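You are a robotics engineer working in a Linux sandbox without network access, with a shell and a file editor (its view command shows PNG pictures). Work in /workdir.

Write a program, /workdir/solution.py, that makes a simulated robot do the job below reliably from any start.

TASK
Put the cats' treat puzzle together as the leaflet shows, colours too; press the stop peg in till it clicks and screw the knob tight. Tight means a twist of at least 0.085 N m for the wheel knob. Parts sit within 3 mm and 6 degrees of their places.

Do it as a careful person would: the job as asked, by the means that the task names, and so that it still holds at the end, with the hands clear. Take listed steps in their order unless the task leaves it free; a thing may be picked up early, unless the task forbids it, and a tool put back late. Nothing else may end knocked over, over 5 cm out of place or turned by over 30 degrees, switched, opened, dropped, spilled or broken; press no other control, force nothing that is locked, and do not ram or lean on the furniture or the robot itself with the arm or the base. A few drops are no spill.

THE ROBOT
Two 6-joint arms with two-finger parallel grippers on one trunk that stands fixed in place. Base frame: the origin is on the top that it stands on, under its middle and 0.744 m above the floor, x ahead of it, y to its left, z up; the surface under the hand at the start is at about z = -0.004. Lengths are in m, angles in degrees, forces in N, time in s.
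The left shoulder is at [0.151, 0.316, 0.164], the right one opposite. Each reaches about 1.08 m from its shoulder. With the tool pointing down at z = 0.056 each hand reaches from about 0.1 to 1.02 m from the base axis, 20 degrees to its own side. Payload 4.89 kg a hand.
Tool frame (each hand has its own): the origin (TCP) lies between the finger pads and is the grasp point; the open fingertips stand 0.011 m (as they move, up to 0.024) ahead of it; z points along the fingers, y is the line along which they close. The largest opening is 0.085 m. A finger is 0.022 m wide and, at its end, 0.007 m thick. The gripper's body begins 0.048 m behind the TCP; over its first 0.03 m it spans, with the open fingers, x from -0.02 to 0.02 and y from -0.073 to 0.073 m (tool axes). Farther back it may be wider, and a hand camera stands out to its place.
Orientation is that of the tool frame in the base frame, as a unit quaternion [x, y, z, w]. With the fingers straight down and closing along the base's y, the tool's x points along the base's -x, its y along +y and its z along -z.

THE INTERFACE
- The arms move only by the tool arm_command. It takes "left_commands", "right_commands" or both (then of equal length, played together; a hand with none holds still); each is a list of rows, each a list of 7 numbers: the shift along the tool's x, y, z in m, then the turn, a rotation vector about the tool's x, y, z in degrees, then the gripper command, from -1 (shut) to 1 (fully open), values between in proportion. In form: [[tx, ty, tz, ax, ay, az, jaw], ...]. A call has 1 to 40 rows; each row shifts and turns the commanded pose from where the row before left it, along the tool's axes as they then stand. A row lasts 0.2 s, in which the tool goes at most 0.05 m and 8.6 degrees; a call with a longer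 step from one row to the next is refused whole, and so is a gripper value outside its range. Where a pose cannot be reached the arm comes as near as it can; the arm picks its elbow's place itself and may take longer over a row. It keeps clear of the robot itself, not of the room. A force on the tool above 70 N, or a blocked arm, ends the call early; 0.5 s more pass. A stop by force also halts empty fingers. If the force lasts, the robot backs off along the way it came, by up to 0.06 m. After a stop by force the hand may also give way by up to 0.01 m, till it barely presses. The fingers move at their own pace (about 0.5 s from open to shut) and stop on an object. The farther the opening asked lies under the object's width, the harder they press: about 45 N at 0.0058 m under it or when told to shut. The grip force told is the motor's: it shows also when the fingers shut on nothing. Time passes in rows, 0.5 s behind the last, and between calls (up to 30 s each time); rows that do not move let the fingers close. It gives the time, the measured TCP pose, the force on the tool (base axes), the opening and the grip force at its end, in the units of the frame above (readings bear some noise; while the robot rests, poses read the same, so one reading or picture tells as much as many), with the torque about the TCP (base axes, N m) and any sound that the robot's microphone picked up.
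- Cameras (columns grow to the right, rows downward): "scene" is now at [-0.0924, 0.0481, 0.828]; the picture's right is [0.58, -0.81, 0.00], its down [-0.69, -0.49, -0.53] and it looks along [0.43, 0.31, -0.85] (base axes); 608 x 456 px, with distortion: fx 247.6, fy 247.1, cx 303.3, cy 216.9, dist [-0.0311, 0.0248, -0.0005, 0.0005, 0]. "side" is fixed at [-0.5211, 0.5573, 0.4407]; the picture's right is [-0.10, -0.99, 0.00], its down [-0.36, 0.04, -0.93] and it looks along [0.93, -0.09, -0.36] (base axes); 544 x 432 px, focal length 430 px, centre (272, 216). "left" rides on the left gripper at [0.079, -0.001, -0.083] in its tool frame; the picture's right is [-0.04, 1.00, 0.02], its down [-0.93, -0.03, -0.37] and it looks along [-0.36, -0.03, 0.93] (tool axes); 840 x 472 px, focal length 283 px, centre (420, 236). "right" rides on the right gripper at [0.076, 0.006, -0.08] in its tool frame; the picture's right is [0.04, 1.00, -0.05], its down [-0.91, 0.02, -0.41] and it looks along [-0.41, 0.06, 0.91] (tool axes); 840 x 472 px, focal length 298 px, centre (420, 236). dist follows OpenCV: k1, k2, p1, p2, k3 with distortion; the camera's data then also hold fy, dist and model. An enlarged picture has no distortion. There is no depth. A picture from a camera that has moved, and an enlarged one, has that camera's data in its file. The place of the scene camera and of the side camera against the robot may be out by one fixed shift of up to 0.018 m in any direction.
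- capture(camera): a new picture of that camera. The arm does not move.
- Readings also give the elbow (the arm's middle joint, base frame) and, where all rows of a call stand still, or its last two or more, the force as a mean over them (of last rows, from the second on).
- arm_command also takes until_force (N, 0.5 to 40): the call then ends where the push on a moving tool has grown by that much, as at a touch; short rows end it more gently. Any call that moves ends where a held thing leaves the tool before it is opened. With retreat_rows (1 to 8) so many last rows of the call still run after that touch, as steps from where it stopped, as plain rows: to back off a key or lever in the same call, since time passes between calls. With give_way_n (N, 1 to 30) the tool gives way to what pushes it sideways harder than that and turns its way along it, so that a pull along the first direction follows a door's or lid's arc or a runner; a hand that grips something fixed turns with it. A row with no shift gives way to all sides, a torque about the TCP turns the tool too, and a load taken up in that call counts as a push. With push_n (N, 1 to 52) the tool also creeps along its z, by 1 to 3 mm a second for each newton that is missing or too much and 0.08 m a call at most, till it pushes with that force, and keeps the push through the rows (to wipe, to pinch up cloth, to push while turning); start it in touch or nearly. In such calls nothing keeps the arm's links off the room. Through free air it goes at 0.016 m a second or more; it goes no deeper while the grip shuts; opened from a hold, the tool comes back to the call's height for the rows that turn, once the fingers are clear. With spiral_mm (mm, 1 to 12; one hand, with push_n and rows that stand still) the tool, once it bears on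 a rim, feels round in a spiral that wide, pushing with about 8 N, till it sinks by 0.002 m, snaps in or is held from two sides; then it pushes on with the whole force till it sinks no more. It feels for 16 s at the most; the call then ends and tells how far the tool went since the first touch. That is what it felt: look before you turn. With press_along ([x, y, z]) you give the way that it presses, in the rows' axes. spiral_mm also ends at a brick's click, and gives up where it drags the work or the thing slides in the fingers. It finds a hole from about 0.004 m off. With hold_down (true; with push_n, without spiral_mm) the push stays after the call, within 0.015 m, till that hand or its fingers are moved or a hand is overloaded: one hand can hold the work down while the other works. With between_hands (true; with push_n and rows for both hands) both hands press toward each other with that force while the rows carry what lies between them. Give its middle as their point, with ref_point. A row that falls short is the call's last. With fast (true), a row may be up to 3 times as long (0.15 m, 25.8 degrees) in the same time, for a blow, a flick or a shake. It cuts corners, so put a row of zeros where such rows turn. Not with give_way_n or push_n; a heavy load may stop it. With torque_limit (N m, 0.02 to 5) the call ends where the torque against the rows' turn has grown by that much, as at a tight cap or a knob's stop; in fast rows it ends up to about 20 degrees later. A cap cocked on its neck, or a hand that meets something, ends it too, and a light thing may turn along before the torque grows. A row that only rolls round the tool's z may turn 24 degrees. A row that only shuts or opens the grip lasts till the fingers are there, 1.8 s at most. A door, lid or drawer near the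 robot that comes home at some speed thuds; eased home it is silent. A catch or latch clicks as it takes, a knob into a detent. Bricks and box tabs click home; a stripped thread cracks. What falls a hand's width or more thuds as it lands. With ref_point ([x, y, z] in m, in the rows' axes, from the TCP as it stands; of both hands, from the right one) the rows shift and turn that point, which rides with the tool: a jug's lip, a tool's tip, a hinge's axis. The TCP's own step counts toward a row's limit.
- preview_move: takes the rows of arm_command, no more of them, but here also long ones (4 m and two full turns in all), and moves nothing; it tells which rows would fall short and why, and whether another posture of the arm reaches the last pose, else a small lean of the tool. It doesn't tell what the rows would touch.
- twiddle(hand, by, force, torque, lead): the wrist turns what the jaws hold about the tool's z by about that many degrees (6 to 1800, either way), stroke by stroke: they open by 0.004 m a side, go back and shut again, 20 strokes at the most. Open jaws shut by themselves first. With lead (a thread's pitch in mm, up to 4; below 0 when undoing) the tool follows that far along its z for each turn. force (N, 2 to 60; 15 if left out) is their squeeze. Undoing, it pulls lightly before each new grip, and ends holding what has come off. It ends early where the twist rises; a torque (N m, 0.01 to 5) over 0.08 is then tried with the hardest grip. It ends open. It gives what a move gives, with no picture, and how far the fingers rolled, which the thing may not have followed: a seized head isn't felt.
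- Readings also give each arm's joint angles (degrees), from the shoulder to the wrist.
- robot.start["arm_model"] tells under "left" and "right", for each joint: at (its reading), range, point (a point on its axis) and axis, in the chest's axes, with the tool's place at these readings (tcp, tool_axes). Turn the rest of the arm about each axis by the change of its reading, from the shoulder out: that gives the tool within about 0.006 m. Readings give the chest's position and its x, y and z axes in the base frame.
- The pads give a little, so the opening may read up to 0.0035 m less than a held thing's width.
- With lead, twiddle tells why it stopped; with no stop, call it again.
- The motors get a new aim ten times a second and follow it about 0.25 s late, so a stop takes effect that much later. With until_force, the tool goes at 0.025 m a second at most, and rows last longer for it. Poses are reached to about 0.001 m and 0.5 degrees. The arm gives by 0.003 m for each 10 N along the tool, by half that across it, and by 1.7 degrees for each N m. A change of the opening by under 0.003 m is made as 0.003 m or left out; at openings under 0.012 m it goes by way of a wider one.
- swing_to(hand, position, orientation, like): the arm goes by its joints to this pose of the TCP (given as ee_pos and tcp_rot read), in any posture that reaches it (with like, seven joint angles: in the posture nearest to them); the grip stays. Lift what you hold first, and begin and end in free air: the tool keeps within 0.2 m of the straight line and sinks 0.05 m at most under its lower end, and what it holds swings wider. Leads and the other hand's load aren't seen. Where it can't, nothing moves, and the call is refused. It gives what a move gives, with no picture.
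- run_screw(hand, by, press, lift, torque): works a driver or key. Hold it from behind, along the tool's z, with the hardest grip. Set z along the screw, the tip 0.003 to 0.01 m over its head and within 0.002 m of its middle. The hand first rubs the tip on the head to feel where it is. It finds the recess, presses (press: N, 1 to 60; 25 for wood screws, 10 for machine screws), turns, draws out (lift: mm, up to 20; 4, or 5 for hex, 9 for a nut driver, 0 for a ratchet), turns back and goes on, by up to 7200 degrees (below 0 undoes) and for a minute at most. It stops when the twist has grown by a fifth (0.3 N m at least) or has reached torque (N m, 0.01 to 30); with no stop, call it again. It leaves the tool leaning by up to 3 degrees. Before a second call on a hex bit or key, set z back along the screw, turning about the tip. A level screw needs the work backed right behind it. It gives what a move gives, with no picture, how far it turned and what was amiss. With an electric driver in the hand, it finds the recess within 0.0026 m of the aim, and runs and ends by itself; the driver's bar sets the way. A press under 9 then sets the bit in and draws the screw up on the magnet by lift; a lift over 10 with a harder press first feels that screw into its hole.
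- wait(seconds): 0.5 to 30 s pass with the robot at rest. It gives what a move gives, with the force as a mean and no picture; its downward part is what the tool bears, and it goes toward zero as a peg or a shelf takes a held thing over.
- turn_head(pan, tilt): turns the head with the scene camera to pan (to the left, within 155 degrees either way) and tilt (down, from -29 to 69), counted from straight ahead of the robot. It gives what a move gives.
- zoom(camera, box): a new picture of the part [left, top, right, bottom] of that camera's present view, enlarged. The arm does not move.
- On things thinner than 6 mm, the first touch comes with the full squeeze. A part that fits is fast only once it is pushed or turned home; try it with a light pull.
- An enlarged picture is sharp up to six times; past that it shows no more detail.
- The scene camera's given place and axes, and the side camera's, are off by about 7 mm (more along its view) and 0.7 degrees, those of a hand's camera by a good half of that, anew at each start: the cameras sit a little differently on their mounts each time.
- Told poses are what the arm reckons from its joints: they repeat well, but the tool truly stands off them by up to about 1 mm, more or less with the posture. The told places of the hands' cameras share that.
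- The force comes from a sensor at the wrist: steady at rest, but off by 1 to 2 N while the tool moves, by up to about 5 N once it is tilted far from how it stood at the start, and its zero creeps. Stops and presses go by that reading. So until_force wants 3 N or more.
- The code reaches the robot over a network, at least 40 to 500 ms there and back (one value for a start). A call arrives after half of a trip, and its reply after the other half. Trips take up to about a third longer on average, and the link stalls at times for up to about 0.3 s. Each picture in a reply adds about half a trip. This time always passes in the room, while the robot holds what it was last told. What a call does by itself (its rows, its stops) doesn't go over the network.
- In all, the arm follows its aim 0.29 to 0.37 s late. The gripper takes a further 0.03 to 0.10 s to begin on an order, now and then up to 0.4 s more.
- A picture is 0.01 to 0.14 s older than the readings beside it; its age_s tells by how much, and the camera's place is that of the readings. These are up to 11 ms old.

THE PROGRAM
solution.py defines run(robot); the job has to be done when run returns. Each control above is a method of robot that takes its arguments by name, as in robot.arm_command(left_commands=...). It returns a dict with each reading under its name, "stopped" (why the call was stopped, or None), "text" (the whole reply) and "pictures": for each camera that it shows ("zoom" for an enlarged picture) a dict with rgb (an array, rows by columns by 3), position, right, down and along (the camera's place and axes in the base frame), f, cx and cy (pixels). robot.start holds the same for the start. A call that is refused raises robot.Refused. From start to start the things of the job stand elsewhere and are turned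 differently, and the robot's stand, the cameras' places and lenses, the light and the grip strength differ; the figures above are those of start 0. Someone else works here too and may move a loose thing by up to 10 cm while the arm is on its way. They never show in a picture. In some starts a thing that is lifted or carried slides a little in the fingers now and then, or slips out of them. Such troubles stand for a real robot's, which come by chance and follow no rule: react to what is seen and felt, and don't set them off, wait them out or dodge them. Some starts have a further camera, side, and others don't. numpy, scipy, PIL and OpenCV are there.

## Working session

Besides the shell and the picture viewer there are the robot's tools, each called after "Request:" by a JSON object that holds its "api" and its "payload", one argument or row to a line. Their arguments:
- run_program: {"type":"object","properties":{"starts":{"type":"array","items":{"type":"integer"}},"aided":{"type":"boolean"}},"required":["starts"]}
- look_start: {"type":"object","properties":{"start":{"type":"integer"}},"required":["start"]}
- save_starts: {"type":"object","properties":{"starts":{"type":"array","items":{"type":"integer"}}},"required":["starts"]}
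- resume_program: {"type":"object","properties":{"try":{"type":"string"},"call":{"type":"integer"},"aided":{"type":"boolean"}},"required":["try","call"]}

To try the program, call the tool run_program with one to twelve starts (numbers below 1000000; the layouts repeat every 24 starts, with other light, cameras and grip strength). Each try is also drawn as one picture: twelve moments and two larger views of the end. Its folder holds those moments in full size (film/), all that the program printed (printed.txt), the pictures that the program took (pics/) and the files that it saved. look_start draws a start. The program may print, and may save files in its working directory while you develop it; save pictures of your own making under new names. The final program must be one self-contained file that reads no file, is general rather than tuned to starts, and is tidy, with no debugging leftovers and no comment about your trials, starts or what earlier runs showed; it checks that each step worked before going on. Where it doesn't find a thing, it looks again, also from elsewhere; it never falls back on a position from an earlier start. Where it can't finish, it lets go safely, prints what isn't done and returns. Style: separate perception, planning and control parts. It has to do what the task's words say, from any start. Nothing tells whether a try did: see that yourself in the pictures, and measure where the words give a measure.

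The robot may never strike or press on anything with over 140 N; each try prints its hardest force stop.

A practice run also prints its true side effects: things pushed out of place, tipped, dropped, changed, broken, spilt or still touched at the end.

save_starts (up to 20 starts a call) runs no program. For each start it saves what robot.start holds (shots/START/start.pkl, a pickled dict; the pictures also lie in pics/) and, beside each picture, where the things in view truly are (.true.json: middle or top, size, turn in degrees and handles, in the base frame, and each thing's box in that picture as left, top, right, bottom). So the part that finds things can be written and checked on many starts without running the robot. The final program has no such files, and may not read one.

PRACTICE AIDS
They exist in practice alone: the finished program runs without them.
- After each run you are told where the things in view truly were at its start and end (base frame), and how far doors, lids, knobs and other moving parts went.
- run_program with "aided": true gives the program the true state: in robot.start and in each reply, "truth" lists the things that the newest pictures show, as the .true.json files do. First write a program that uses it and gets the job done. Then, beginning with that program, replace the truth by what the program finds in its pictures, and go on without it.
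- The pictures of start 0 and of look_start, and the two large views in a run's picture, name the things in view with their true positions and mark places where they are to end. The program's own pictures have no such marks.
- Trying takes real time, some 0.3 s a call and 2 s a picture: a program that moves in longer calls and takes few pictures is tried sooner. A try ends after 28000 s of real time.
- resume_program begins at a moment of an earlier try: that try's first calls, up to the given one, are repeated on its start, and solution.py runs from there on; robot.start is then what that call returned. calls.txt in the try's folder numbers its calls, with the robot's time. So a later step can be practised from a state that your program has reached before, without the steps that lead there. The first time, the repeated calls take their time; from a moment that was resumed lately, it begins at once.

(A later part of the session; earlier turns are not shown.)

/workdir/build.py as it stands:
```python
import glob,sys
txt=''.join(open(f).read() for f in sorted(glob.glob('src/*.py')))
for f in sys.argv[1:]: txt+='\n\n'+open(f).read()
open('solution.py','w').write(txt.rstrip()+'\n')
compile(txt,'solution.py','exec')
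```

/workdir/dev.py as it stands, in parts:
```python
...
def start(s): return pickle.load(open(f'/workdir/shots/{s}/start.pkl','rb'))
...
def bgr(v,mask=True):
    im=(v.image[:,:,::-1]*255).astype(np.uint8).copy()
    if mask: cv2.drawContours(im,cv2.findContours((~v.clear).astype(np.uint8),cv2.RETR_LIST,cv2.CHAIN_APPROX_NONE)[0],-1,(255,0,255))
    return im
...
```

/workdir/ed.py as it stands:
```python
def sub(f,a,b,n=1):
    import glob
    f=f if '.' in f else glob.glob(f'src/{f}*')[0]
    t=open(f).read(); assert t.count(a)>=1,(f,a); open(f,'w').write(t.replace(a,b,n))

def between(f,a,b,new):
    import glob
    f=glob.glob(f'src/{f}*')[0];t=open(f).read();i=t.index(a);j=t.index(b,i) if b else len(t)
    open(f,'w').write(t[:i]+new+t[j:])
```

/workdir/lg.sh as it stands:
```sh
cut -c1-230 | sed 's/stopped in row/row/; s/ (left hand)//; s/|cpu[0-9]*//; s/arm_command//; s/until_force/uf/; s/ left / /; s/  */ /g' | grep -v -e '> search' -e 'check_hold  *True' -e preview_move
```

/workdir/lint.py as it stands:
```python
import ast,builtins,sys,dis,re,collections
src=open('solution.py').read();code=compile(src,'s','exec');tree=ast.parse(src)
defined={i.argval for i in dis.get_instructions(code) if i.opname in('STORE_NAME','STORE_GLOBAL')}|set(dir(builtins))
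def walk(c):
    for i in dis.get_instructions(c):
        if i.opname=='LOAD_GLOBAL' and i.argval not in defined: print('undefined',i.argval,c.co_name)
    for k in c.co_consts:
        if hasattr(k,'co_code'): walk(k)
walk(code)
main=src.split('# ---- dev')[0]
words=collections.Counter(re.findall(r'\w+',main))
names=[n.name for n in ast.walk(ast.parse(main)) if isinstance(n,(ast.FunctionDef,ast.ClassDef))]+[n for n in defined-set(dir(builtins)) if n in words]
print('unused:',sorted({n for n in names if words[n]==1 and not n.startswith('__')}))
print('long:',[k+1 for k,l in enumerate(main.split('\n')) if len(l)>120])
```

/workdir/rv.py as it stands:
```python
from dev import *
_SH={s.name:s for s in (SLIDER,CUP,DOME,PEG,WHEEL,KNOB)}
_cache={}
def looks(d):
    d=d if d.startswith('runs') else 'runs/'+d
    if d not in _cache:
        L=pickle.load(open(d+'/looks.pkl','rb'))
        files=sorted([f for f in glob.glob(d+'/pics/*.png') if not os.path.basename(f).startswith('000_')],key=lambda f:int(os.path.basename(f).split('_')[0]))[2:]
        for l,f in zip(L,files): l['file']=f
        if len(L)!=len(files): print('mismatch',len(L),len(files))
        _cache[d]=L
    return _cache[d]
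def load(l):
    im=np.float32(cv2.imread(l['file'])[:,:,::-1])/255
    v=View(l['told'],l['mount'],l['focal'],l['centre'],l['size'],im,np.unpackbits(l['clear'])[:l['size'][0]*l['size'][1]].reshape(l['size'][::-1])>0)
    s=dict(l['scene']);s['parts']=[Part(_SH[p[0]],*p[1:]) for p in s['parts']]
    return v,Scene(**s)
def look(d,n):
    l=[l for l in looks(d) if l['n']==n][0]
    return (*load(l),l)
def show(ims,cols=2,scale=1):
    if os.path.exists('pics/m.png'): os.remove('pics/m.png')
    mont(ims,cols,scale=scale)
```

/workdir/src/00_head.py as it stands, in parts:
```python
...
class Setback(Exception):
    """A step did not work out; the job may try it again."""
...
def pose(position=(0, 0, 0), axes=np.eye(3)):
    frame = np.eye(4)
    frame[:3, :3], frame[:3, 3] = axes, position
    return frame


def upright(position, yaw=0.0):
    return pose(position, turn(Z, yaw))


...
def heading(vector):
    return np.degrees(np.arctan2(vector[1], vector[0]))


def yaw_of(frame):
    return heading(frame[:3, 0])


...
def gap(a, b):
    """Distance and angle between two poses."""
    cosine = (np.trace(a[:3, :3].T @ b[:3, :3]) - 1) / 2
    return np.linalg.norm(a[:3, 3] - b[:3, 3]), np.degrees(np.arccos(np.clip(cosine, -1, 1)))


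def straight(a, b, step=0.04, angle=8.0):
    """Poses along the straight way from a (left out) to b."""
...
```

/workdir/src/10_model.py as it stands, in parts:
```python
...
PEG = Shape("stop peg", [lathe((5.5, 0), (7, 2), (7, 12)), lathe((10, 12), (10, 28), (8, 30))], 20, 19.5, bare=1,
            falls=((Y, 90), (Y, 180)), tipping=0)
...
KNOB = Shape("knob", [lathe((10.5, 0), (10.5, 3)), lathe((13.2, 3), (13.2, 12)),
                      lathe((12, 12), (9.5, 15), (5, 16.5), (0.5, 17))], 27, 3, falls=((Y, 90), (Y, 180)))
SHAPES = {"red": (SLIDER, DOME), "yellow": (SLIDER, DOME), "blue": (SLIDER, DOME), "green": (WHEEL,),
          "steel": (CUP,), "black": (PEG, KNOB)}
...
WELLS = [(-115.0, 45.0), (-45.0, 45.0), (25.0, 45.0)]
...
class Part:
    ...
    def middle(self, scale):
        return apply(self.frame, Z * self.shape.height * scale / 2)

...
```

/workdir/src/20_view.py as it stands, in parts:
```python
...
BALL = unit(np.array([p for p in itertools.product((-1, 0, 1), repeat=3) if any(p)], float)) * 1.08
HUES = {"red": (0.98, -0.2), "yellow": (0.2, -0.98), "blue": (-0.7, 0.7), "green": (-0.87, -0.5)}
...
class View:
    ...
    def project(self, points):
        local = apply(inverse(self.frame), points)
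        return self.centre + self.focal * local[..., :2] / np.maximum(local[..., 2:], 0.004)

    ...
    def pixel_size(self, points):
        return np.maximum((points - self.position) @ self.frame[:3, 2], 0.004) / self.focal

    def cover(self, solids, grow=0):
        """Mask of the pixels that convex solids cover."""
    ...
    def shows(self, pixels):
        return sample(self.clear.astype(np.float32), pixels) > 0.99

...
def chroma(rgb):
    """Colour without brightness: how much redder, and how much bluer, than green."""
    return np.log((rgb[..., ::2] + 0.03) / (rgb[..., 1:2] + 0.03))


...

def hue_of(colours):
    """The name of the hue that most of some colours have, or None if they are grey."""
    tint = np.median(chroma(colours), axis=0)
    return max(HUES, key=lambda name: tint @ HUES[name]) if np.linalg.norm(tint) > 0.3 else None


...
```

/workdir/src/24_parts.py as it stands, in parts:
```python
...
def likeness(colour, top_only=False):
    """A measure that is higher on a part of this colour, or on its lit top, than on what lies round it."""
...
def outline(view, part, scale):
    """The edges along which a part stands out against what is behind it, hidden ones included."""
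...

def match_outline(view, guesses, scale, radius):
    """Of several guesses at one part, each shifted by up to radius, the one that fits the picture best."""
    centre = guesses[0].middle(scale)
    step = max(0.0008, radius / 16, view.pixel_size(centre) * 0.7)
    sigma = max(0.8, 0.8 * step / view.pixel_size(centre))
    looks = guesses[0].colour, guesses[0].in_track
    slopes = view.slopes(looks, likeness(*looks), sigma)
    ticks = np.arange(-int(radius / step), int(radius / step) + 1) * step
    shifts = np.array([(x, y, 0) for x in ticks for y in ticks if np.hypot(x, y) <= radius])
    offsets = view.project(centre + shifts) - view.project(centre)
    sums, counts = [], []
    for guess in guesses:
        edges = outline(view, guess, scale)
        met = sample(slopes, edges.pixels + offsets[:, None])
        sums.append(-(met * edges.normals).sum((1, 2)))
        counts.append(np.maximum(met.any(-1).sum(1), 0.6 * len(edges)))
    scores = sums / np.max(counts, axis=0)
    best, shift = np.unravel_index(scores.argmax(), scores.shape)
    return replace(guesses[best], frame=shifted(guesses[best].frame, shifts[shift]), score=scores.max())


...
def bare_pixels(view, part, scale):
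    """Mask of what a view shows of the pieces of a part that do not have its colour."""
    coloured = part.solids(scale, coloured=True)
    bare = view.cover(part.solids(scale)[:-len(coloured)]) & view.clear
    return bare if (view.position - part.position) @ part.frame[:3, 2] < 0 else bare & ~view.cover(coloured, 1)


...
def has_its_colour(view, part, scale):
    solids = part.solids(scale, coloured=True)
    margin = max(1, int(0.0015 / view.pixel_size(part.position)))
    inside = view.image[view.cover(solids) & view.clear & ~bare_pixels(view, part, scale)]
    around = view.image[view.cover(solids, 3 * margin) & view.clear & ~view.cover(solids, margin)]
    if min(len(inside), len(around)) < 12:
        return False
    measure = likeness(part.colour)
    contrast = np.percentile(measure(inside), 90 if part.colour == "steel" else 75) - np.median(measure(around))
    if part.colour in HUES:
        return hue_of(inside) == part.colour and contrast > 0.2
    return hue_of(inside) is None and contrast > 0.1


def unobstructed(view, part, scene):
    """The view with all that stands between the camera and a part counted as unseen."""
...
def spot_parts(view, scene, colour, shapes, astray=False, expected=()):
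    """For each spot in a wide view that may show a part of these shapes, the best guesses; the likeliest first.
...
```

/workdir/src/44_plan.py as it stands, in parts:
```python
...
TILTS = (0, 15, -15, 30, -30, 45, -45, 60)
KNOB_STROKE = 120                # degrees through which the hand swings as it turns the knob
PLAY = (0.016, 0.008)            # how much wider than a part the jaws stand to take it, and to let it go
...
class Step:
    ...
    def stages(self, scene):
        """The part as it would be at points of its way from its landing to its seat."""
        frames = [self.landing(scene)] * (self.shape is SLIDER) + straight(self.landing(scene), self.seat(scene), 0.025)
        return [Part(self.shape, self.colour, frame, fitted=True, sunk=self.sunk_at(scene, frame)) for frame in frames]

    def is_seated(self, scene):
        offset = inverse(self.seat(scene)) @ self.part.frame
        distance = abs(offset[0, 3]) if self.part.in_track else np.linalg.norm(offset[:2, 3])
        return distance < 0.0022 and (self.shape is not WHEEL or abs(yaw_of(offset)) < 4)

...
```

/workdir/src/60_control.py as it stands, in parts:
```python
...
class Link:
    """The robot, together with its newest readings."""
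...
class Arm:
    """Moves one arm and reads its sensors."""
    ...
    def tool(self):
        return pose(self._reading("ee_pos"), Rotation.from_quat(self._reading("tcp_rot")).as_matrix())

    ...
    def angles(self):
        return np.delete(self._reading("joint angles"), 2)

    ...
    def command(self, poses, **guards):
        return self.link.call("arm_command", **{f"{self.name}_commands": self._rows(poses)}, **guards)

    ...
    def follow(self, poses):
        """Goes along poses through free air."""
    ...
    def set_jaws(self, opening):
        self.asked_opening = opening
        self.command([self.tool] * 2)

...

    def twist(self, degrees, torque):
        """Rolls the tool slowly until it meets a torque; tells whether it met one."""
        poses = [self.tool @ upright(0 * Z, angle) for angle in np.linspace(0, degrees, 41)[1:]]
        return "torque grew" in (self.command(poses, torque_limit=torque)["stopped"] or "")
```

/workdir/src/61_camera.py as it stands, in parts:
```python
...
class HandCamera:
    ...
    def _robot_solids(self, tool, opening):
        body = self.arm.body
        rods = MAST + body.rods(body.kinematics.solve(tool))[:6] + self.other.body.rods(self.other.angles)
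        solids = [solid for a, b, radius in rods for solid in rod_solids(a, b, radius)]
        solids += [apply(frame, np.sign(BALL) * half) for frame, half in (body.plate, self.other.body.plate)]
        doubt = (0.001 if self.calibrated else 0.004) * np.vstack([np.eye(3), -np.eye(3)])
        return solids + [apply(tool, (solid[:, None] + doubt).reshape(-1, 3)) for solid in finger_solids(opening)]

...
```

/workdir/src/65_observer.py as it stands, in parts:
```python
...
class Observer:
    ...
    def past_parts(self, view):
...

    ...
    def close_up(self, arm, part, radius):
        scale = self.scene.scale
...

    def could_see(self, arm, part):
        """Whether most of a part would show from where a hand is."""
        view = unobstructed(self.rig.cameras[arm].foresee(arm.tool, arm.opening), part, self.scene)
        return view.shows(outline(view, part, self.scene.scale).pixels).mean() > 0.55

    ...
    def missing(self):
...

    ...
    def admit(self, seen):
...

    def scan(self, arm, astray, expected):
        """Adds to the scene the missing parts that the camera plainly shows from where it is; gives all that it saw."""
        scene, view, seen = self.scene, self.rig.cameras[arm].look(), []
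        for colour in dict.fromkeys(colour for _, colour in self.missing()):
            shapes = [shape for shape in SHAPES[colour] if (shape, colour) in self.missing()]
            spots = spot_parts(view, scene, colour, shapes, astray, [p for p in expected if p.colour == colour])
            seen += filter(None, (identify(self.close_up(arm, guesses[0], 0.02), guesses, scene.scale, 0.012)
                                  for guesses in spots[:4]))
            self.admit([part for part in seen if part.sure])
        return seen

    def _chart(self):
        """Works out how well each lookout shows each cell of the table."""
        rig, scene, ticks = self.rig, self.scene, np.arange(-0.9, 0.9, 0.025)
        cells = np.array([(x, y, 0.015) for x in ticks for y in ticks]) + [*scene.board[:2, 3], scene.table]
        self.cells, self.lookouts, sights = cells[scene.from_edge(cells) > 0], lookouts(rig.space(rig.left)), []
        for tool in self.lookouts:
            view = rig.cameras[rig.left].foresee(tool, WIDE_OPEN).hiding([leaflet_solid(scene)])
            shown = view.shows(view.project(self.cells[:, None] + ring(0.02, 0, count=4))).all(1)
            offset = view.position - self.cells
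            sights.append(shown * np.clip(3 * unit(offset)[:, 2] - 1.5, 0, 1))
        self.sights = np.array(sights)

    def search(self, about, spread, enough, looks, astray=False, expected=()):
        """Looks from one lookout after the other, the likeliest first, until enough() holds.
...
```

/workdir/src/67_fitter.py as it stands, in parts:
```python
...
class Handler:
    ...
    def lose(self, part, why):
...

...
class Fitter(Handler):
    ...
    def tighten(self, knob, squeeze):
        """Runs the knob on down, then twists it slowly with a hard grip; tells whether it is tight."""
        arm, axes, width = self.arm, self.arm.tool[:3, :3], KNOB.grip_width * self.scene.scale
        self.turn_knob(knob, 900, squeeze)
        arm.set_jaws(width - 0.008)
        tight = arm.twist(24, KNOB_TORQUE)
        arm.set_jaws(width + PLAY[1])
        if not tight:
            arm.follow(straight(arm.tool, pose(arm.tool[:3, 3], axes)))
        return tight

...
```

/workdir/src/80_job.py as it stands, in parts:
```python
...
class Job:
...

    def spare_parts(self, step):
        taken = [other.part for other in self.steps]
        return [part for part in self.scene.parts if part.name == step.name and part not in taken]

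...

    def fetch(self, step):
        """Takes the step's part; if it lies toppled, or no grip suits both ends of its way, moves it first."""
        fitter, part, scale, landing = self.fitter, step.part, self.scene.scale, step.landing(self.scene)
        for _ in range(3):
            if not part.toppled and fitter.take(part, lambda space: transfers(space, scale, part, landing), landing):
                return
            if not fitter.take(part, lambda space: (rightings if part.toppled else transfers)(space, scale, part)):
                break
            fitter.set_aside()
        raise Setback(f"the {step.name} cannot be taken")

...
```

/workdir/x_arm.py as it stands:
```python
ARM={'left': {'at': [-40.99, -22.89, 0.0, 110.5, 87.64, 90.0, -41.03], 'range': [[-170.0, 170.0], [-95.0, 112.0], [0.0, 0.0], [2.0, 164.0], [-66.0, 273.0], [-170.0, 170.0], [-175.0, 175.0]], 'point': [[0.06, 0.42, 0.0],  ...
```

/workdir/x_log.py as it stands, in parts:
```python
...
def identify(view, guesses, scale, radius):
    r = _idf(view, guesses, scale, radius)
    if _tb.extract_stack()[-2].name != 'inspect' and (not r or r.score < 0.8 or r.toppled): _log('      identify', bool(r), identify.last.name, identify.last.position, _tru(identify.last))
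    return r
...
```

```bash
cd /workdir && awk '/complete black knob/{f=1} f' runs/024_start6/log.txt | sh lg.sh | head -50
```

```text
[391|488s] > complete black knob
[391|488s] > take black knob
[394|493s] approach black knob tilt 0
[395|493s] inspect black knob True err [0.47 0.32 0.36] yaw 0.0 tilt 0/0.0 sc 0.96
[398|497s] inspect black knob True err [0.37 0.33 0.49] yaw 0.0 tilt 0/0.0 sc 0.97
[402|503s] > insert black knob
[405|510s] in hand: expected err [ 0.13 -0.63 -0.51] yaw 0.0 tilt 0/0.2 sc 1.00 | fit err [ 0.48 -0.32 -0.03] yaw 0.0 tilt 0/0.1 sc 1.00 True
[406|510s] track_board black knob True err [0.18 0.53] 0.2 z -0.3
[409|512s] in hand: expected err [-0.2 0.38 0.67] yaw 0.0 tilt 0/0.3 sc 1.00 | fit err [-0.32 0.23 0.53] yaw 0.0 tilt 0/0.3 sc 0.97 True
[410|512s] track_board black knob True err [0.15 0.59] 0.2 z -0.3
[412|516s] {'uf': 4} [0.3431, 0.2036, 0.0754] F [-1.3, 0.0, -2.2] open 0.026 ['row 7: FORCE']
[413|517s] {'uf': 8} [0.3435, 0.2035, 0.0754] F [-0.9, 0.3, 0.9] open 0.026 ['row 3: FORCE']
[413|517s] lower short 2.2
[414|536s] twiddle {'hand': 'left', 'by': 360, 'force': 5, 'torque': 0.04, 'lead': 1.0} [0.3428, 0.2037, 0.0744] F [-0.7, 0.3, 0.2] tq -0.01 open 0.0385 ['fingers rolled: 360.0']
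[415|538s] > screw_tight black knob
[417|544s] approach black knob tilt 0
[418|544s] track_board True err [-0.03 0.7 ] 0.1 z -0.3
[419|544s] inspect black knob True err [ 1.38 0.96 -2.37] yaw 0.0 tilt 0/0.0 sc 0.75
[422|600s] twiddle {'hand': 'left', 'by': 900, 'force': 5, 'torque': 0.04, 'lead': 1.0} [0.3412, 0.2037, 0.0698] F [-0.8, 0.2, 0.1] tq 0.00 open 0.0387 ['fingers rolled: 900.0']
[426|614s] !! SETBACK the arm stopped short: None
[427|616s] > screw_tight black knob
[430|625s] approach black knob tilt 0
[431|625s] track_board True err [-0.39 0.66] 0.7 z -0.3
[432|625s] inspect black knob True err [ 0.77 0.93 -1.5 ] yaw 0.0 tilt 0/0.0 sc 0.88
[436|686s] twiddle {'hand': 'left', 'by': 900, 'force': 5, 'torque': 0.04, 'lead': 1.0} [0.3402, 0.204, 0.0679] F [-0.8, 0.4, 0.1] tq -0.01 open 0.0387 ['fingers rolled: 900.0']
[440|700s] !! SETBACK the arm stopped short: None
[441|702s] > screw_tight black knob
[443|709s] approach black knob tilt 0
[444|709s] track_board True err [-0.01 0.69] 0.4 z -0.3
[445|709s] inspect black knob True err [ 0.43 0.61 -1.3 ] yaw 0.0 tilt 0/0.0 sc 0.99
[448|740s] twiddle {'hand': 'left', 'by': 900, 'force': 5, 'torque': 0.04, 'lead': 1.0} [0.3391, 0.2043, 0.0673] F [-0.9, 0.4, 0.0] tq 0.01 open 0.0385 ['fingers rolled: 314.0', 'stopped: the twist at the wrist rose to
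[450|749s] {'torque_limit': 0.2} [0.3388, 0.2043, 0.0674] F [-0.4, 0.4, 0.1] tq 0.12 open 0.026 ['row 30: the torque grew by the amount asked']
[452|752s] > touch_top black knob
[454|756s] approach black knob tilt 0
[455|756s] track_board True err [-0.56 0.72] 0.1 z -0.3
[459|765s] {'uf': 3.0} [0.339, 0.2045, 0.0817] F [-0.4, 0.5, 0.9] open 0.0 ['row 15: FORCE']
[461|766s] track_board True err [-0.49 0.54] 0.1 z -0.3
[462|766s] inspect black knob True err [-0.02 0.38 -0.44] yaw 0.0 tilt 0/0.0 sc 0.99
[462|766s] check_seat black knob off [ 0.09 -0.09 0.06] -0.0
[466|773s] track_board True err [-0.33 0.83] 0.1 z -0.3
[467|773s] inspect blue slider True err [-0.7 1.49 -0.74] yaw 0.6 tilt 0/0.0 sc 0.98
[468|773s] inspect yellow slider True err [-0.66 0.68 -0.64] yaw 1.0 tilt 0/0.0 sc 0.94
[469|773s] inspect red slider True err [-0.82 0.83 -0.5 ] yaw 0.1 tilt 0/0.0 sc 0.91
[470|773s] inspect red dome True err [0.19 0.39 1.03] yaw 0.0 tilt 0/0.0 sc 0.99
[471|773s] inspect blue dome True err [0.33 1.13 0.89] yaw 0.0 tilt 0/0.0 sc 1.00
[472|773s] inspect yellow dome True err [0.35 0.12 0.97] yaw 0.0 tilt 0/0.0 sc 1.00
[472|773s] disturbed []
[474|780s] end
```

```bash
cd /workdir && grep -n -E '^ *(42[2-7])\b' runs/024_start6/calls.txt | cut -c1-400; python3 - <<'E'
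from rv import *
ims=[]
for d,n in (('024_start17',228),('024_start19',258),('024_start19',262),('024_start19',263),('024_start17',241),('024_start19',265)):
    v,sc,l=look(d,n)
    ims.append(bgr(v))
    ps=[p for p in sc.parts if p.shape is PEG and p.fitted]
    if ps:
        p=ps[0];view=unobstructed(v,p,sc);scale=sc.scale;part=p
        solids = part.solids(scale, coloured=True)
        margin = max(1, int(0.0015 / view.pixel_size(part.position)))
        inside = view.image[view.cover(solids) & view.clear & ~bare_pixels(view, part, scale)]
        around = view.image[view.cover(solids, 3 * margin) & view.clear & ~view.cover(solids, margin)]
        measure = likeness(part.colour)
        print(d,len(inside),len(around),np.percentile(measure(inside),75) - np.median(measure(around)),np.median(chroma(inside),0),np.median(inside,0))
show(ims,3,0.6)
E
```

```text
422:422 599.6 s twiddle
423:423 601.8 s arm_command
424:424 610.6 s arm_command
425:425 612.4 s arm_command
426:426 614.2 s arm_command
427:427 616.0 s arm_command
024_start17 29473 14853 0.55645347 [ 0.2  -0.23] [0.196 0.153 0.114]
024_start19 23820 15191 0.7300554 [ 0.139 -0.272] [0.212 0.18  0.129]
```

View /workdir/pics/m.png

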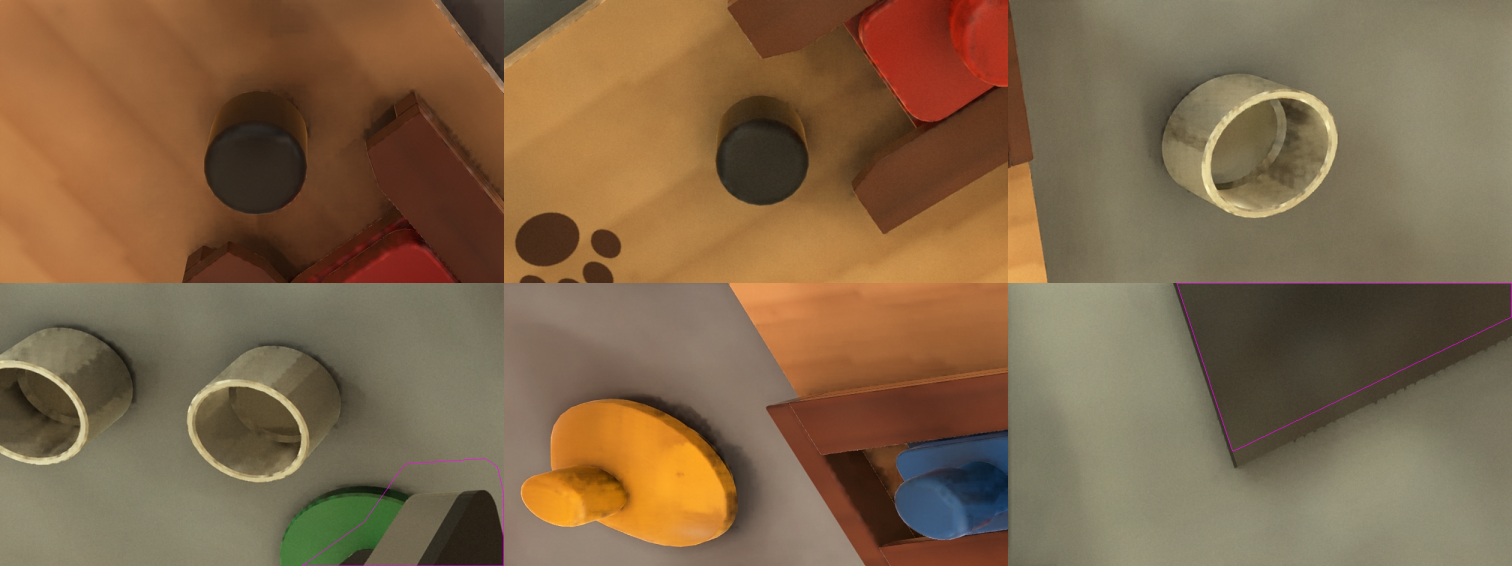

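```bash
cd /workdir && cat t_insp.py; cat > t_col.py <<'E'
from rv import *
import collections,sys
R=collections.defaultdict(list)
for d in sorted(glob.glob('runs/019_*')+glob.glob('runs/024_*')):
    for l in looks(d):
        if l['by'][-2:]!=['inspect','close_up']: continue
        v,sc=load(l)
        p=min(sc.parts,key=lambda p:np.linalg.norm(v.project(p.middle(sc.scale))-np.array(v.size)/2))
        if not any(np.linalg.norm(t['centre']-p.middle(sc.scale))<0.003 for t in l['truth']): continue
        view=v;scale=sc.scale;part=p
        solids = part.solids(scale, coloured=True)
        margin = max(1, int(0.0015 / view.pixel_size(part.position)))
        inside = view.image[view.cover(solids) & view.clear & ~bare_pixels(view, part, scale)]
        around = view.image[view.cover(solids, 3 * margin) & view.clear & ~view.cover(solids, margin)]
        if min(len(inside),len(around))<12: continue
        measure = likeness(part.colour)
        c=np.percentile(measure(inside),90 if p.colour=='steel' else 75) - np.median(measure(around))
        t=np.median(chroma(inside),0)
        R[p.colour,p.shape.name if p.colour=='black' else '',p.fitted].append((np.linalg.norm(t),heading(t),c))
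for k in sorted(R):
    a=np.array(R[k]);print(k,len(a),'norm',np.percentile(a[:,0],[0,50,100]),'hue',np.percentile(a[:,1],[0,50,100]),'contrast',np.percentile(a[:,2],[0,5,50]))
print({k:heading(v) for k,v in HUES.items()})
E
timeout 570 python3 t_col.py
```

```text
from rv import *
def cases(dirs,only=None):
    for d in dirs:
        names={int(m.group(1)):m.group(2) for m in re.finditer(r'\[(\d+)\|.*?\] +inspect (?:left|right) (.*?) (?:True|False)',open(d+'/log.txt').read())}
        for l in looks(d):
            if l['n'] not in names or 'inspect' not in l['by'] or (only and not any(o in names[l['n']] for o in only)): continue
            v,sc=load(l);c=np.array(v.size)/2
            p=min([p for p in sc.parts if p.name==names[l['n']]],key=lambda p:np.linalg.norm(v.project(p.middle(sc.scale))-c))
            by=[b for b in l['by'][:l['by'].index('inspect')] if b[0]!='<'][-1]
            rad={'take':0.012 if np.linalg.norm(l['tool'][:3,3]-p.middle(sc.scale))>0.06 else 0.004,'check_seat':0.008,'set_aside':0.016,'slide_home':0.012}.get(by,0.004)
            T=[t for t in l['truth'] if t['name'].endswith(p.shape.name.split()[-1]) and (p.colour in t['name'] or p.shape not in (SLIDER,DOME))]
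            if not T: continue
            t=min(T,key=lambda t:np.linalg.norm(t['centre']-p.middle(sc.scale)))
            yield d[5:],l['n'],by,rad,unobstructed(v,p,sc),sc,p,t
def err(p,sc,t): return np.linalg.norm((p.middle(sc.scale)-t['centre'])[:2])/MM, (wrap(yaw_of(p.frame)-t['yaw'],p.shape.period) if p.shape.period else 0)
DIRS=sorted(glob.glob('runs/01[89]_*'))
('black', 'knob', False) 67 norm [0.    0.048 0.092] hue [-123.118  -20.788  180.   ] contrast [0.358 0.411 0.611]
('black', 'knob', True) 56 norm [0.013 0.057 0.11 ] hue [-115.09   -34.647   90.   ] contrast [0.275 0.31  0.413]
('black', 'stop peg', False) 60 norm [0.    0.053 0.248] hue [-75.287   0.    180.   ] contrast [0.427 0.493 0.733]
('black', 'stop peg', True) 23 norm [0.032 0.112 0.305] hue [-71.571 -41.842  45.   ] contrast [0.499 0.533 0.625]
('blue', '', False) 94 norm [0.396 0.614 0.895] hue [119.053 132.143 143.459] contrast [0.47  0.547 0.647]
('blue', '', True) 114 norm [0.316 0.604 0.862] hue [118.24  131.679 144.556] contrast [0.864 0.966 1.114]
('green', '', False) 51 norm [0.557 0.699 0.946] hue [-155.621 -145.648 -131.015] contrast [0.595 0.622 0.745]
('green', '', True) 21 norm [0.584 0.709 0.955] hue [-151.515 -143.815 -133.291] contrast [0.653 0.677 0.782]
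('red', '', False) 100 norm [0.789 0.998 1.348] hue [-28.742  -6.452  11.119] contrast [0.871 0.936 1.051]
('red', '', True) 123 norm [0.816 1.054 1.41 ] hue [-30.807 -10.75   10.788] contrast [0.465 0.547 0.694]
('steel', '', False) 143 norm [0.    0.099 0.197] hue [-115.403  -50.375  136.113] contrast [0.357 0.534 0.762]
('steel', '', True) 69 norm [0.033 0.128 1.408] hue [-90.    -60.702 127.877] contrast [-0.138  0.212  0.9  ]
('yellow', '', False) 97 norm [0.766 1.132 2.486] hue [-83.023 -76.332 -63.493] contrast [0.824 0.958 1.256]
('yellow', '', True) 110 norm [0.784 1.186 2.196] hue [-83.326 -76.474 -64.342] contrast [0.463 0.572 0.864]
{'red': np.float64(-11.534620653644717), 'yellow': np.float64(-78.46537934635528), 'blue': np.float64(135.0), 'green': np.float64(-150.113473059576)}
```

```bash
cd /workdir && grep -n -B14 -A45 'held thing left' runs/024_start22/log.txt | cut -d- -f2- | sh lg.sh | head -70
```

```text
[244|372s] in hand: expected err [-0.33 0.51 0.16] yaw 0.0 tilt 1/0.2 sc 1.00 | fit err [-0.27 0.51 0.23] yaw 0.0 tilt 1/0.1 sc 0.94 True
[245|372s] track_board steel cup True err [-0.03 -0.18] -0.2 z -1.6
[249|381s] lower short 1.1
[252|385s] track_board True err [-0.04 -0.09] -0.3 z -1.6
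[253|385s] inspect steel cup True err [ 0.68 0.47 -1.31] yaw 0.0 tilt 0/0.0 sc 0.88
[253|385s] check_seat steel cup off [-0.23 0.27 0.15] 0.0
[253|385s] > complete steel cup
[253|385s] > take steel cup
[256|390s] approach steel cup tilt 0
[257|390s] inspect steel cup True err [-0. 0.5 -1. ] yaw 0.0 tilt 0/0.0 sc 0.94
[260|395s] inspect steel cup True err [ 0.1 0.45 -0.64] yaw 0.0 tilt 0/0.0 sc 0.89
[263|399s] > insert steel cup
0.7, -0.7, 0.0] open 0.0325 ['row 18: the held thing the tool']
128:[265|404s] !! SETBACK the arm stopped short: row 18: the held thing left the tool; the commanded pose is now the measured one
[265|404s] !! SETBACK the steel cup slipped out of the fingers
[265|404s] > take steel cup
[268|409s] approach steel cup tilt 15
[269|409s] inspect steel cup True err [-0.34 -0.4 -1.22] yaw 0.0 tilt 0/0.0 sc 0.95
[272|414s] inspect steel cup True err [-0.5 -0.26 -1.05] yaw 0.0 tilt 0/0.0 sc 0.85
[275|418s] > insert steel cup
[278|423s] in hand: expected err [-0.2 0.83 -1.14] yaw 0.0 tilt 0/0.2 sc 1.00 | fit err [-0.34 0.77 -0.62] yaw 0.0 tilt 0/0.2 sc 0.90 True
[279|423s] track_board steel cup True err [-0.08 0.2 ] -0.3 z -1.6
[282|426s] in hand: expected err [-0.74 0.12 -0.22] yaw 0.0 tilt 0/0.2 sc 1.00 | fit err [-0.58 -0.01 0.08] yaw 0.0 tilt 0/0.3 sc 0.93 True
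[283|426s] track_board steel cup True err [-0.02 -0.2 ] -0.3 z -1.6
[284|428s] {'uf': 8} [0.447, 0.2148, 0.079] F [-0.2, 0.0, 0.2] open 0.0428 ['row 3: FORCE']
[284|428s] !! SETBACK the hand was stopped: row 3: the force on the tool changed by as much as was asked; the commanded pose now lies on the row's line, as far along as the tool got
[285|430s] > set_aside 
[288|434s] in hand: expected err [-0.29 0.34 -3.32] yaw 0.0 tilt 0/0.3 sc 1.00 | fit err [-0.33 0.46 -1.07] yaw 0.0 tilt 0/0.2 sc 1.00 True
[294|447s] {'uf': 3.0} [0.562, 0.3314, 0.0372] F [0.1, 0.2, 0.7] open 0.0428 ['row 25: FORCE']
[297|450s] inspect steel cup True err [-0.46 -0.09 -1.2 ] yaw 0.0 tilt 0/0.0 sc 1.00
[297|450s] > take steel cup
[300|454s] approach steel cup tilt 0
[301|454s] inspect steel cup True err [-0.38 -0.21 -0.91] yaw 0.0 tilt 0/0.0 sc 0.98
[304|458s] inspect steel cup True err [-0.38 -0.07 -0.73] yaw 0.0 tilt 0/0.0 sc 0.88
[308|464s] > insert steel cup
[311|469s] in hand: expected err [ 0. 0.24 -0.83] yaw 0.0 tilt 0/0.1 sc 1.00 | fit err [-0.63 0.56 -0.75] yaw 0.0 tilt 0/0.6 sc 0.94 True
[312|469s] track_board steel cup True err [-0.26 -0.09] -0.3 z -1.6
[315|472s] in hand: expected err [-1.09 0.47 -0.24] yaw 0.0 tilt 0/0.2 sc 1.00 | fit err [-0.56 0.75 -0.09] yaw 0.0 tilt 0/1.0 sc 0.91 True
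[316|472s] track_board steel cup True err [-0.25 0.27] -0.2 z -1.6
[317|475s] {'uf': 8} [0.4439, 0.2152, 0.0791] F [-0.1, -0.4, 2.7] open 0.042 ['row 3: FORCE']
[317|475s] !! SETBACK the hand was stopped: row 3: the force on the tool changed by as much as was asked; the commanded pose now lies on the row's line, as far along as the tool got
[318|477s] > set_aside 
[321|480s] in hand: expected err [ 0.15 1.41 -0.48] yaw 0.0 tilt 1/0.2 sc 1.00 | fit err [-0.41 0.94 0.16] yaw 0.0 tilt 1/0.4 sc 0.95 True
[327|492s] {'uf': 3.0} [0.5597, 0.3328, 0.0384] F [-0.2, 0.6, 1.2] open 0.042 ['row 22: FORCE']
[330|496s] inspect steel cup True err [-0.65 0.77 -1.14] yaw 0.0 tilt 0/0.0 sc 1.00
[330|496s] > take steel cup
[333|500s] approach steel cup tilt 0
[334|500s] inspect steel cup True err [-0.31 0.43 -0.88] yaw 0.0 tilt 0/0.0 sc 0.99
[337|504s] inspect steel cup True err [-0.59 0.54 -0.7 ] yaw 0.0 tilt 0/0.0 sc 0.89
[342|511s] > insert steel cup
[345|516s] in hand: expected err [-0.5 0.19 -0.5 ] yaw 0.0 tilt 0/0.1 sc 1.00 | fit err [-0.63 0.63 -0.59] yaw 0.0 tilt 0/0.4 sc 0.98 True
```

```bash
cd /workdir && python3 - <<'E'
from ed import *
sub('20','''def hue_of(colours):
    """The name of the hue that most of some colours have, or None if they are grey."""
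    tint = np.median(chroma(colours), axis=0)
    return max(HUES, key=lambda name: tint @ HUES[name]) if np.linalg.norm(tint) > 0.3 else None
''','''def hue_of(colours, least=0.2):
    """The name of the hue that most of some colours have, or None if their chroma is under least."""
    tint = np.median(chroma(colours), axis=0)
    return max(HUES, key=lambda name: tint @ HUES[name]) if np.linalg.norm(tint) > least else None
''')
sub('24','return hue_of(inside) is None and contrast > 0.1','return hue_of(inside, 0.55) is None and contrast > 0.1')
sub('61','''np.sign(BALL) * half) for frame''','''np.sign(BALL) * (half + 0.005)) for frame''')
E
cat > x_test.py <<'E'
def run(robot):
    robot.start.setdefault('arm_model',ARM)
    link=Link(robot);arm=Arm(link,'left');arm.asked_opening=arm.opening
    def st(tag):
        r=link.readings
        print(tag,(r['stopped'] or '')[:50],'tq',r['left_ft_torque'][2],'F',r['left_force'],'grip',r['left_grip_force'],arm.opening,arm.tool[:3,3],'yaw %.1f'%yaw_of(arm.tool),r['time_s'])
    axes=arm.tool[:3,:3];st('start')
    arm.set_jaws(0.02);st('shut')
    arm.twist(24,0.2);st('twist')
    arm.set_jaws(0.036);st('open')
    arm.command(straight(arm.tool, pose(arm.tool[:3, 3], axes)));st('back')
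    arm.command([arm.tool]*3);st('still')
E
python3 build.py x_arm.py x_test.py
```

```text
(no output)
```

Request:
{"api": "resume_program", "payload": {
  "try": "024_start6",
  "call": 422,
  "aided": true
}}

```text
start 6: the program ran to its end; ended at 614 s after 5 calls; force stops 0; side effects: the hand isn't clear of tp wheel; picture: runs/025_start6/film.png
truly, at the start (base frame, m): puzzle board middle [0.359, 0.313, 0.023], turned -122.0 degrees; blue slider middle [0.18, 0.18, 0.014], turned -119.0 degrees; treat cup middle [0.426, 0.616, 0.012], turned -170.0 degrees; blue dome middle [0.545, 0.488, 0.014], turned -138.0 degrees; yellow slider middle [0.07, 0.097, 0.014], turned -140.0 degrees; treat cup middle [0.572, 0.792, 0.012], turned -130.0 degrees; yellow dome middle [0.276, 0.58, 0.014], turned -154.0 degrees; red slider middle [0.054, 0.233, 0.014], turned -100.0 degrees; treat cup middle [0.525, 0.601, 0.012], turned -155.0 degrees; red dome middle [0.478, 0.55, 0.014], turned -114.0 degrees; treat wheel middle [0.254, 0.103, 0.006], turned -121.0 degrees; stop peg middle [0.091, 0.181, 0.012], turned -157.0 degrees; wheel knob middle [0.185, 0.064, 0.005], turned -105.0 degrees; puzzle leaflet middle [0.587, 0.154, 0.13], turned -128.0 degrees
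truly, at the end (base frame, m): puzzle board middle [0.358, 0.313, 0.023], turned -123.0 degrees; blue slider middle [0.367, 0.42, 0.04], turned -123.0 degrees; treat cup middle [0.42, 0.327, 0.026], turned 156.0 degrees; blue dome middle [0.42, 0.327, 0.051], turned -156.0 degrees; yellow slider middle [0.34, 0.376, 0.04], turned -125.0 degrees; treat cup middle [0.457, 0.385, 0.026], turned -163.0 degrees; yellow dome middle [0.382, 0.269, 0.051], turned 144.0 degrees; red slider middle [0.312, 0.335, 0.04], turned 57.0 degrees; treat cup middle [0.382, 0.269, 0.026], turned 172.0 degrees; red dome middle [0.457, 0.385, 0.051], turned -131.0 degrees; treat wheel middle [0.341, 0.204, 0.032], turned -123.0 degrees; stop peg middle [0.283, 0.288, 0.026], turned 179.0 degrees; wheel knob middle [0.341, 0.204, 0.053], turned -147.0 degrees; puzzle leaflet middle [0.587, 0.154, 0.13], turned -128.0 degrees
start  tq 0.0 F [-0.8, 0.2, 0.1] grip 0.0 0.0387 [0.3414 0.2035 0.0698] yaw 43.3 599.6
shut  tq -0.01 F [-4.5, -1.2, 0.8] grip 67.8 0.026 [0.3409 0.2037 0.0706] yaw 43.3 601.0
twist  tq 0.01 F [-1.2, -0.8, 0.4] grip 67.1 0.026 [0.3409 0.2039 0.0705] yaw 19.1 609.8
open  tq -0.01 F [-0.6, 0.4, 0.1] grip 0.2 0.0356 [0.342  0.2043 0.0704] yaw 19.1 611.1
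back  tq -0.01 F [-1.1, 0.3, 0.2] grip 0.0 0.0356 [0.3421 0.2041 0.0704] yaw 43.5 612.7
still  tq -0.01 F [-1.0, 0.7, 0.1] grip 0.5 0.0356 [0.3421 0.2041 0.0704] yaw 43.4 614.1
```

```bash
cd /workdir && python3 - <<'E'
from rv import *
for n in (410,419,432,445):
    v,sc,l=look('024_start6',n);print(n,l['tool'][:3,3],yaw_of(l['tool']))
E
sed -n '412,452p' runs/024_start6/calls.txt | tr '\n' ';'
```

```text
410 [0.343 0.204 0.091] -136.46104432765034
419 [0.343 0.204 0.142] -136.82273463608087
432 [0.345 0.205 0.14 ] -122.0019971604388
445 [0.342 0.204 0.138] -152.233190608238
412 515.5 s arm_command;413 516.8 s arm_command;414 535.9 s twiddle;415 537.7 s arm_command;416 537.9 s preview_move;417 544.0 s arm_command;418 544.2 s capture;419 544.5 s zoom;420 545.9 s arm_command;421 548.1 s arm_command;422 599.6 s twiddle;423 601.8 s arm_command;424 610.6 s arm_command;425 612.4 s arm_command;426 614.2 s arm_command;427 616.0 s arm_command;428 616.1 s preview_move;429 624.1 s arm_command;430 625.1 s arm_command;431 625.2 s capture;432 625.6 s zoom;433 627.0 s arm_command;434 629.4 s arm_command;435 630.4 s arm_command;436 685.5 s twiddle;437 687.5 s arm_command;438 696.3 s arm_command;439 697.7 s arm_command;440 699.9 s arm_command;441 701.6 s arm_command;442 701.8 s preview_move;443 709.2 s arm_command;444 709.3 s capture;445 709.7 s zoom;446 711.0 s arm_command;447 713.4 s arm_command;448 740.5 s twiddle;449 742.5 s arm_command;450 749.1 s arm_command;451 750.5 s arm_command;452 752.2 s arm_command;
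```

```bash
cd /workdir && python3 - <<'E'
from ed import *
sub('60','''    def twist(self, degrees, torque):''','''    def unwind(self, wrist):
        """Rolls the tool until the last joint stands at an angle."""
        spin = (wrist - self.angles[5]) * self.body.kinematics.side
        self.follow([self.tool @ upright(0 * Z, angle) for angle in np.linspace(0, spin, int(abs(spin) / 15) + 2)])

    def twist(self, degrees, torque):''')
sub('67','''        arm, axes, width = self.arm, self.arm.tool[:3, :3], KNOB''','''        arm, wrist, width = self.arm, self.arm.angles[5], KNOB''')
sub('67','''            arm.follow(straight(arm.tool, pose(arm.tool[:3, 3], axes)))''','''            arm.unwind(wrist)''')
sub('44','KNOB_STROKE = 120 ','KNOB_STROKE = 210 ')
sub('24','''def match_outline(''','''def share_shown(view, part, scale):
    return view.shows(outline(view, part, scale).pixels).mean()


def match_outline(''')
sub('65','''        return view.shows(outline(view, part, self.scene.scale).pixels).mean() > 0.55''','''        return share_shown(view, part, self.scene.scale) > 0.55''')
between('65','    def scan(','    def _chart(','''    def examine(self, arm, guesses):
        """The part that a close look shows at a spot, or None; one that is partly hidden scores less."""
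        view = self.past_parts(self.close_up(arm, guesses[0], 0.02))
        part = identify(view, guesses, self.scene.scale, 0.012)
        return part and replace(part, score=part.score * min(1.0, 0.3 + share_shown(view, part, self.scene.scale)))

    def scan(self, arm, astray, expected):
        """Adds to the scene the missing parts that the camera plainly shows from where it is; gives all that it saw."""
        scene, view, seen = self.scene, self.rig.cameras[arm].look(), []
        for colour in dict.fromkeys(colour for _, colour in self.missing()):
            shapes = [shape for shape in SHAPES[colour] if (shape, colour) in self.missing()]
            spots = spot_parts(view, scene, colour, shapes, astray, [p for p in expected if p.colour == colour])
            seen += filter(None, (self.examine(arm, guesses) for guesses in spots[:4]))
            self.admit([part for part in seen if part.sure])
        return seen

''')
between('80','    def spare_parts(','    def fetch(','''    def likely_stages(self, step):
        """The step's part at each point of the board to which it may have got, be it by a fall."""
        others = [other for other in self.steps if other.shape is step.shape and not other.done]
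        return [replace(part, colour=step.colour, fitted=other.colour == step.colour)
                for other in (others if step.place in WELLS else [step]) for part in other.stages(self.scene)]

    def locate(self, step):
        """Gives the step a part; if one of its kind is missing, looks for that first."""
        scene, observer, taken = self.scene, self.observer, [other.part for other in self.steps]
        if step.part in scene.parts:
            return
        about, spread = (step.part.position, 0.12) if step.part else (scene.board[:3, 3], 0.45)
        observer.search(about, spread, lambda: (step.shape, step.colour) not in observer.missing(), 8, True,
                        self.likely_stages(step))
        spare = [part for part in scene.parts if part not in taken and step.can_use(scene, part)]
        if not spare:
            raise Setback(f"no {step.name} is to be seen")
        step.part = max(spare, key=lambda part: part.fitted + part.sure)

''')
sub('44','''    def is_seated(self, scene):''','''    def can_use(self, scene, part):
        """Whether a part is of the right kind, and either loose or already on its way to this place."""
        return part.name == self.name and (not part.fitted or any(gap(part.frame, stage.frame)[0] < 0.025
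                                                                  for stage in self.stages(scene)))

    def is_seated(self, scene):''')
sub('80','''        raise Setback(f"the {step.name} cannot be taken")''','''        fitter.lose(part, "cannot be taken")''')
sub('x_log.py',"if _tb.extract_stack()[-2].name != 'inspect'","if _tb.extract_stack()[-2].name == 'examine'")
E
python3 build.py x_log.py; python3 lint.py; cat ev.py; python3 ev.py 024; grep -h -B7 -A3 'slid in' runs/024_*/log.txt | sh lg.sh; grep -B12 -A14 'not click' runs/024_start18/log.txt | sh lg.sh
```

```text
unused: ['run']
long: []
import pickle,sys,numpy as np,re,glob
def wrap(a,p=360): return (a+p/2)%p-p/2
def events(d,names=('puzzle board','treat wheel','puzzle leaflet')):
    L=pickle.load(open(d+'/looks.pkl','rb'));last={}
    marks=[(int(m.group(1)),m.group(2)) for m in re.finditer(r'\[(\d+)\|.*?\] > (.*)',open(d+'/log.txt').read())]
    for l in L:
        for t in l['truth'] or []:
            if t['name'] not in names: continue
            if t['name'] in last:
                n,o=last[t['name']]
                dd=np.subtract(t['centre'],o['centre'])*1000;dy=wrap(t['yaw']-o['yaw'])
                if (np.linalg.norm(dd)>3.5 or abs(dy)>1.5) and abs(dd[2])<1.5:
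                    print(d[5:],t['name'],n,'->',l['n'],dd[:2].round(),dy,[m for k,m in marks if k<=n][-1:]+[m for k,m in marks if n<k<l['n']][:3])
            last[t['name']]=l['n'],t
if __name__=='__main__':
    for d in sorted(glob.glob('runs/'+sys.argv[1]+'*')): events(d)
024_start20 treat wheel 391 -> 394 [61. -4.] 0.0 ['take green wheel']
[145|201s] > take yellow slider
[148|206s] approach yellow slider tilt 0
[149|206s] inspect yellow slider True err [-0.21 -0.11 0.05] yaw 0.4 tilt 0/0.0 sc 0.96
[153|211s] inspect yellow slider True err [-0.19 -0.18 0.2 ] yaw 0.4 tilt 0/0.0 sc 1.00
[156|216s] > insert yellow slider
[159|220s] in hand: expected err [-2.32 4.2 -0.4 ] yaw -2.7 tilt 1/0.3 sc 1.00 | fit err [ 0.03 -0.62 -0.07] yaw 0.2 tilt 1/0.5 sc 0.94 False
[159|220s] check_hold False grip 51.4 err [ 0.03 -0.62 -0.07] yaw 0.2 tilt 1/0.5 sc 1.00 open -0.6
[159|220s] !! SETBACK the yellow slider slid in the fingers
[159|220s] > set_aside 
[162|222s] in hand: expected err [-0.12 -0.38 -0.83] yaw 0.2 tilt 0/0.1 sc 1.00 | fit err [-0.22 -0.45 -0.76] yaw 0.1 tilt 0/0.0 sc 0.98 True
--
[309|452s] > take red dome
[312|460s] approach red dome tilt 0
[313|460s] inspect red dome True err [-0.12 0.44 -0.19] yaw 0.0 tilt 0/0.0 sc 1.00
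[316|464s] inspect red dome True err [-0.09 0.34 -0.01] yaw 0.0 tilt 0/0.0 sc 0.97
[319|469s] > insert red dome
[322|476s] in hand: expected err [ 0.09 -0.65 6.19] yaw 0.0 tilt 0/0.2 sc 1.00 | fit err [-0.45 -0.7 0.7 ] yaw 0.0 tilt 0/2.1 sc 1.00 False
[322|476s] check_hold False grip 40.7 err [-0.45 -0.7 0.7 ] yaw 0.0 tilt 0/2.1 sc 1.00 open -1.0
[322|476s] !! SETBACK the red dome slid in the fingers
[322|476s] > set_aside 
[325|478s] in hand: expected err [-0.28 -0.39 0.85] yaw 0.0 tilt 2/0.5 sc 1.00 | fit err [-0.1 -0.72 0.75] yaw 0.0 tilt 2/0.5 sc 1.00 True
--
[287|435s] > take blue dome
[290|440s] approach blue dome tilt 0
[291|440s] inspect blue dome True err [0.4 0.16 0.42] yaw 0.0 tilt 0/0.0 sc 0.99
[294|445s] inspect blue dome True err [0.31 0.06 0.15] yaw 0.0 tilt 0/0.0 sc 0.93
[297|450s] > insert blue dome
[300|453s] in hand: expected err [-0.22 -0.19 7.65] yaw 0.0 tilt 0/0.1 sc 1.00 | fit err [-0.73 -0.37 1.72] yaw 0.0 tilt 0/2.6 sc 1.00 False
[300|453s] check_hold False grip 76.7 err [-0.73 -0.37 1.72] yaw 0.0 tilt 0/2.6 sc 1.00 open -1.7
[300|453s] !! SETBACK the blue dome slid in the fingers
[300|453s] > set_aside 
[303|456s] in hand: expected err [0.35 0.93 1.48] yaw 0.0 tilt 3/0.4 sc 1.00 | fit err [-0. 0.85 1.38] yaw 0.0 tilt 3/0.5 sc 1.00 True
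[261|317s] approach black stop peg tilt 16
[262|317s] track_board True err [-0.12 0.35] -0.2 z 0.5
[268|325s] {'uf': 3.0} [0.2277, 0.3681, 0.0745] F [0.4, -0.8, 1.2] open 0.0 ['row 9: FORCE']
[269|327s] {'push_n': 20} [0.2303, 0.3678, 0.0729] F [2.6, -2.2, 19.2] open 0.0 []
[270|329s] {'push_n': 35} [0.2313, 0.3682, 0.0713] F [-0.9, -0.2, 36.0] open 0.0 []
[271|332s] {'push_n': 45} [0.2314, 0.3683, 0.0711] F [-3.1, -0.5, 43.2] open 0.0 []
[272|334s] {'push_n': 52} [0.2314, 0.3683, 0.071] F [-5.0, 0.0, 49.8] open 0.0 []
[275|338s] {'uf': 3.0} [0.228, 0.3683, 0.0717] F [0.2, -0.4, 0.9] open 0.0 ['row 5: FORCE']
[276|340s] !! SETBACK the stop peg does not click home
[276|340s] > press_home black stop peg
[276|340s] > touch_top black stop peg
[284|342s] approach black stop peg tilt 16
[285|342s] track_board True err [-0.04 0.3 ] -0.2 z 0.5
[289|349s] {'uf': 3.0} [0.2283, 0.368, 0.0719] F [1.1, -0.7, 1.2] open 0.0 ['row 12: FORCE']
[290|351s] {'push_n': 20} [0.2286, 0.368, 0.0714] F [-5.8, -0.1, 20.4] open 0.0 []
[291|354s] {'push_n': 35} [0.2289, 0.3679, 0.0709] F [-7.1, 2.2, 33.0] open 0.0 []
[292|356s] {'push_n': 45} [0.2292, 0.3676, 0.0687] F [-13.1, -0.1, 43.5] open 0.0 ['heard: snap']
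```

```bash
cd /workdir && python3 - <<'E'
import pickle,sys,numpy as np,re,glob
for d in sorted(glob.glob('runs/019_*')+glob.glob('runs/024_*')):
    L=pickle.load(open(d+'/looks.pkl','rb'));last={}
    marks=[(int(m.group(1)),m.group(2)) for m in re.finditer(r'\[(\d+)\|.*?\] > (.*)',open(d+'/log.txt').read())]
    for l in L:
        for t in l['truth'] or []:
            if 'cup' in t['name']: continue
            if t['name'] in last:
                n,o,tool=last[t['name']]
                dd=np.subtract(t['centre'],o['centre'])*1000
                ms=[m for k,m in marks if k<=n][-1:]+[m for k,m in marks if n<k<l['n']][:3]
                own=any(('insert' in m or 'slide' in m and 'home' in m ) and t['name'].split()[-1] in m or 'aside' in m for m in ms)
                if np.linalg.norm(dd)>10 and abs(dd[2])<8 and not own and not any('knob' in m for m in ms):
                    print(d[5:],t['name'],n,'->',l['n'],dd[:2].round(),ms,'hand dist %.2f -> %.2f'%(np.linalg.norm(tool[:3,3]-o['centre']),np.linalg.norm(l['tool'][:3,3]-o['centre'])))
            last[t['name']]=l['n'],t,l['tool']
E
```

```text
019_start3 yellow slider 117 -> 120 [-72. -22.] ['take yellow slider'] hand dist 0.10 -> 0.03
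019_start7 red dome 307 -> 311 [ 57. -75.] ['take red dome'] hand dist 0.10 -> 0.03
024_start16 yellow slider 121 -> 124 [-48. -47.] ['take yellow slider'] hand dist 0.10 -> 0.03
024_start18 yellow slider 144 -> 147 [ 27. -90.] ['take yellow slider'] hand dist 0.10 -> 0.03
024_start19 blue slider 95 -> 99 [-2. 68.] ['take blue slider'] hand dist 0.77 -> 0.09
024_start20 treat wheel 391 -> 394 [61. -4.] ['take green wheel'] hand dist 0.09 -> 0.02
024_start23 yellow slider 74 -> 78 [-98.  -2.] ['take yellow slider'] hand dist 0.10 -> 0.03
```

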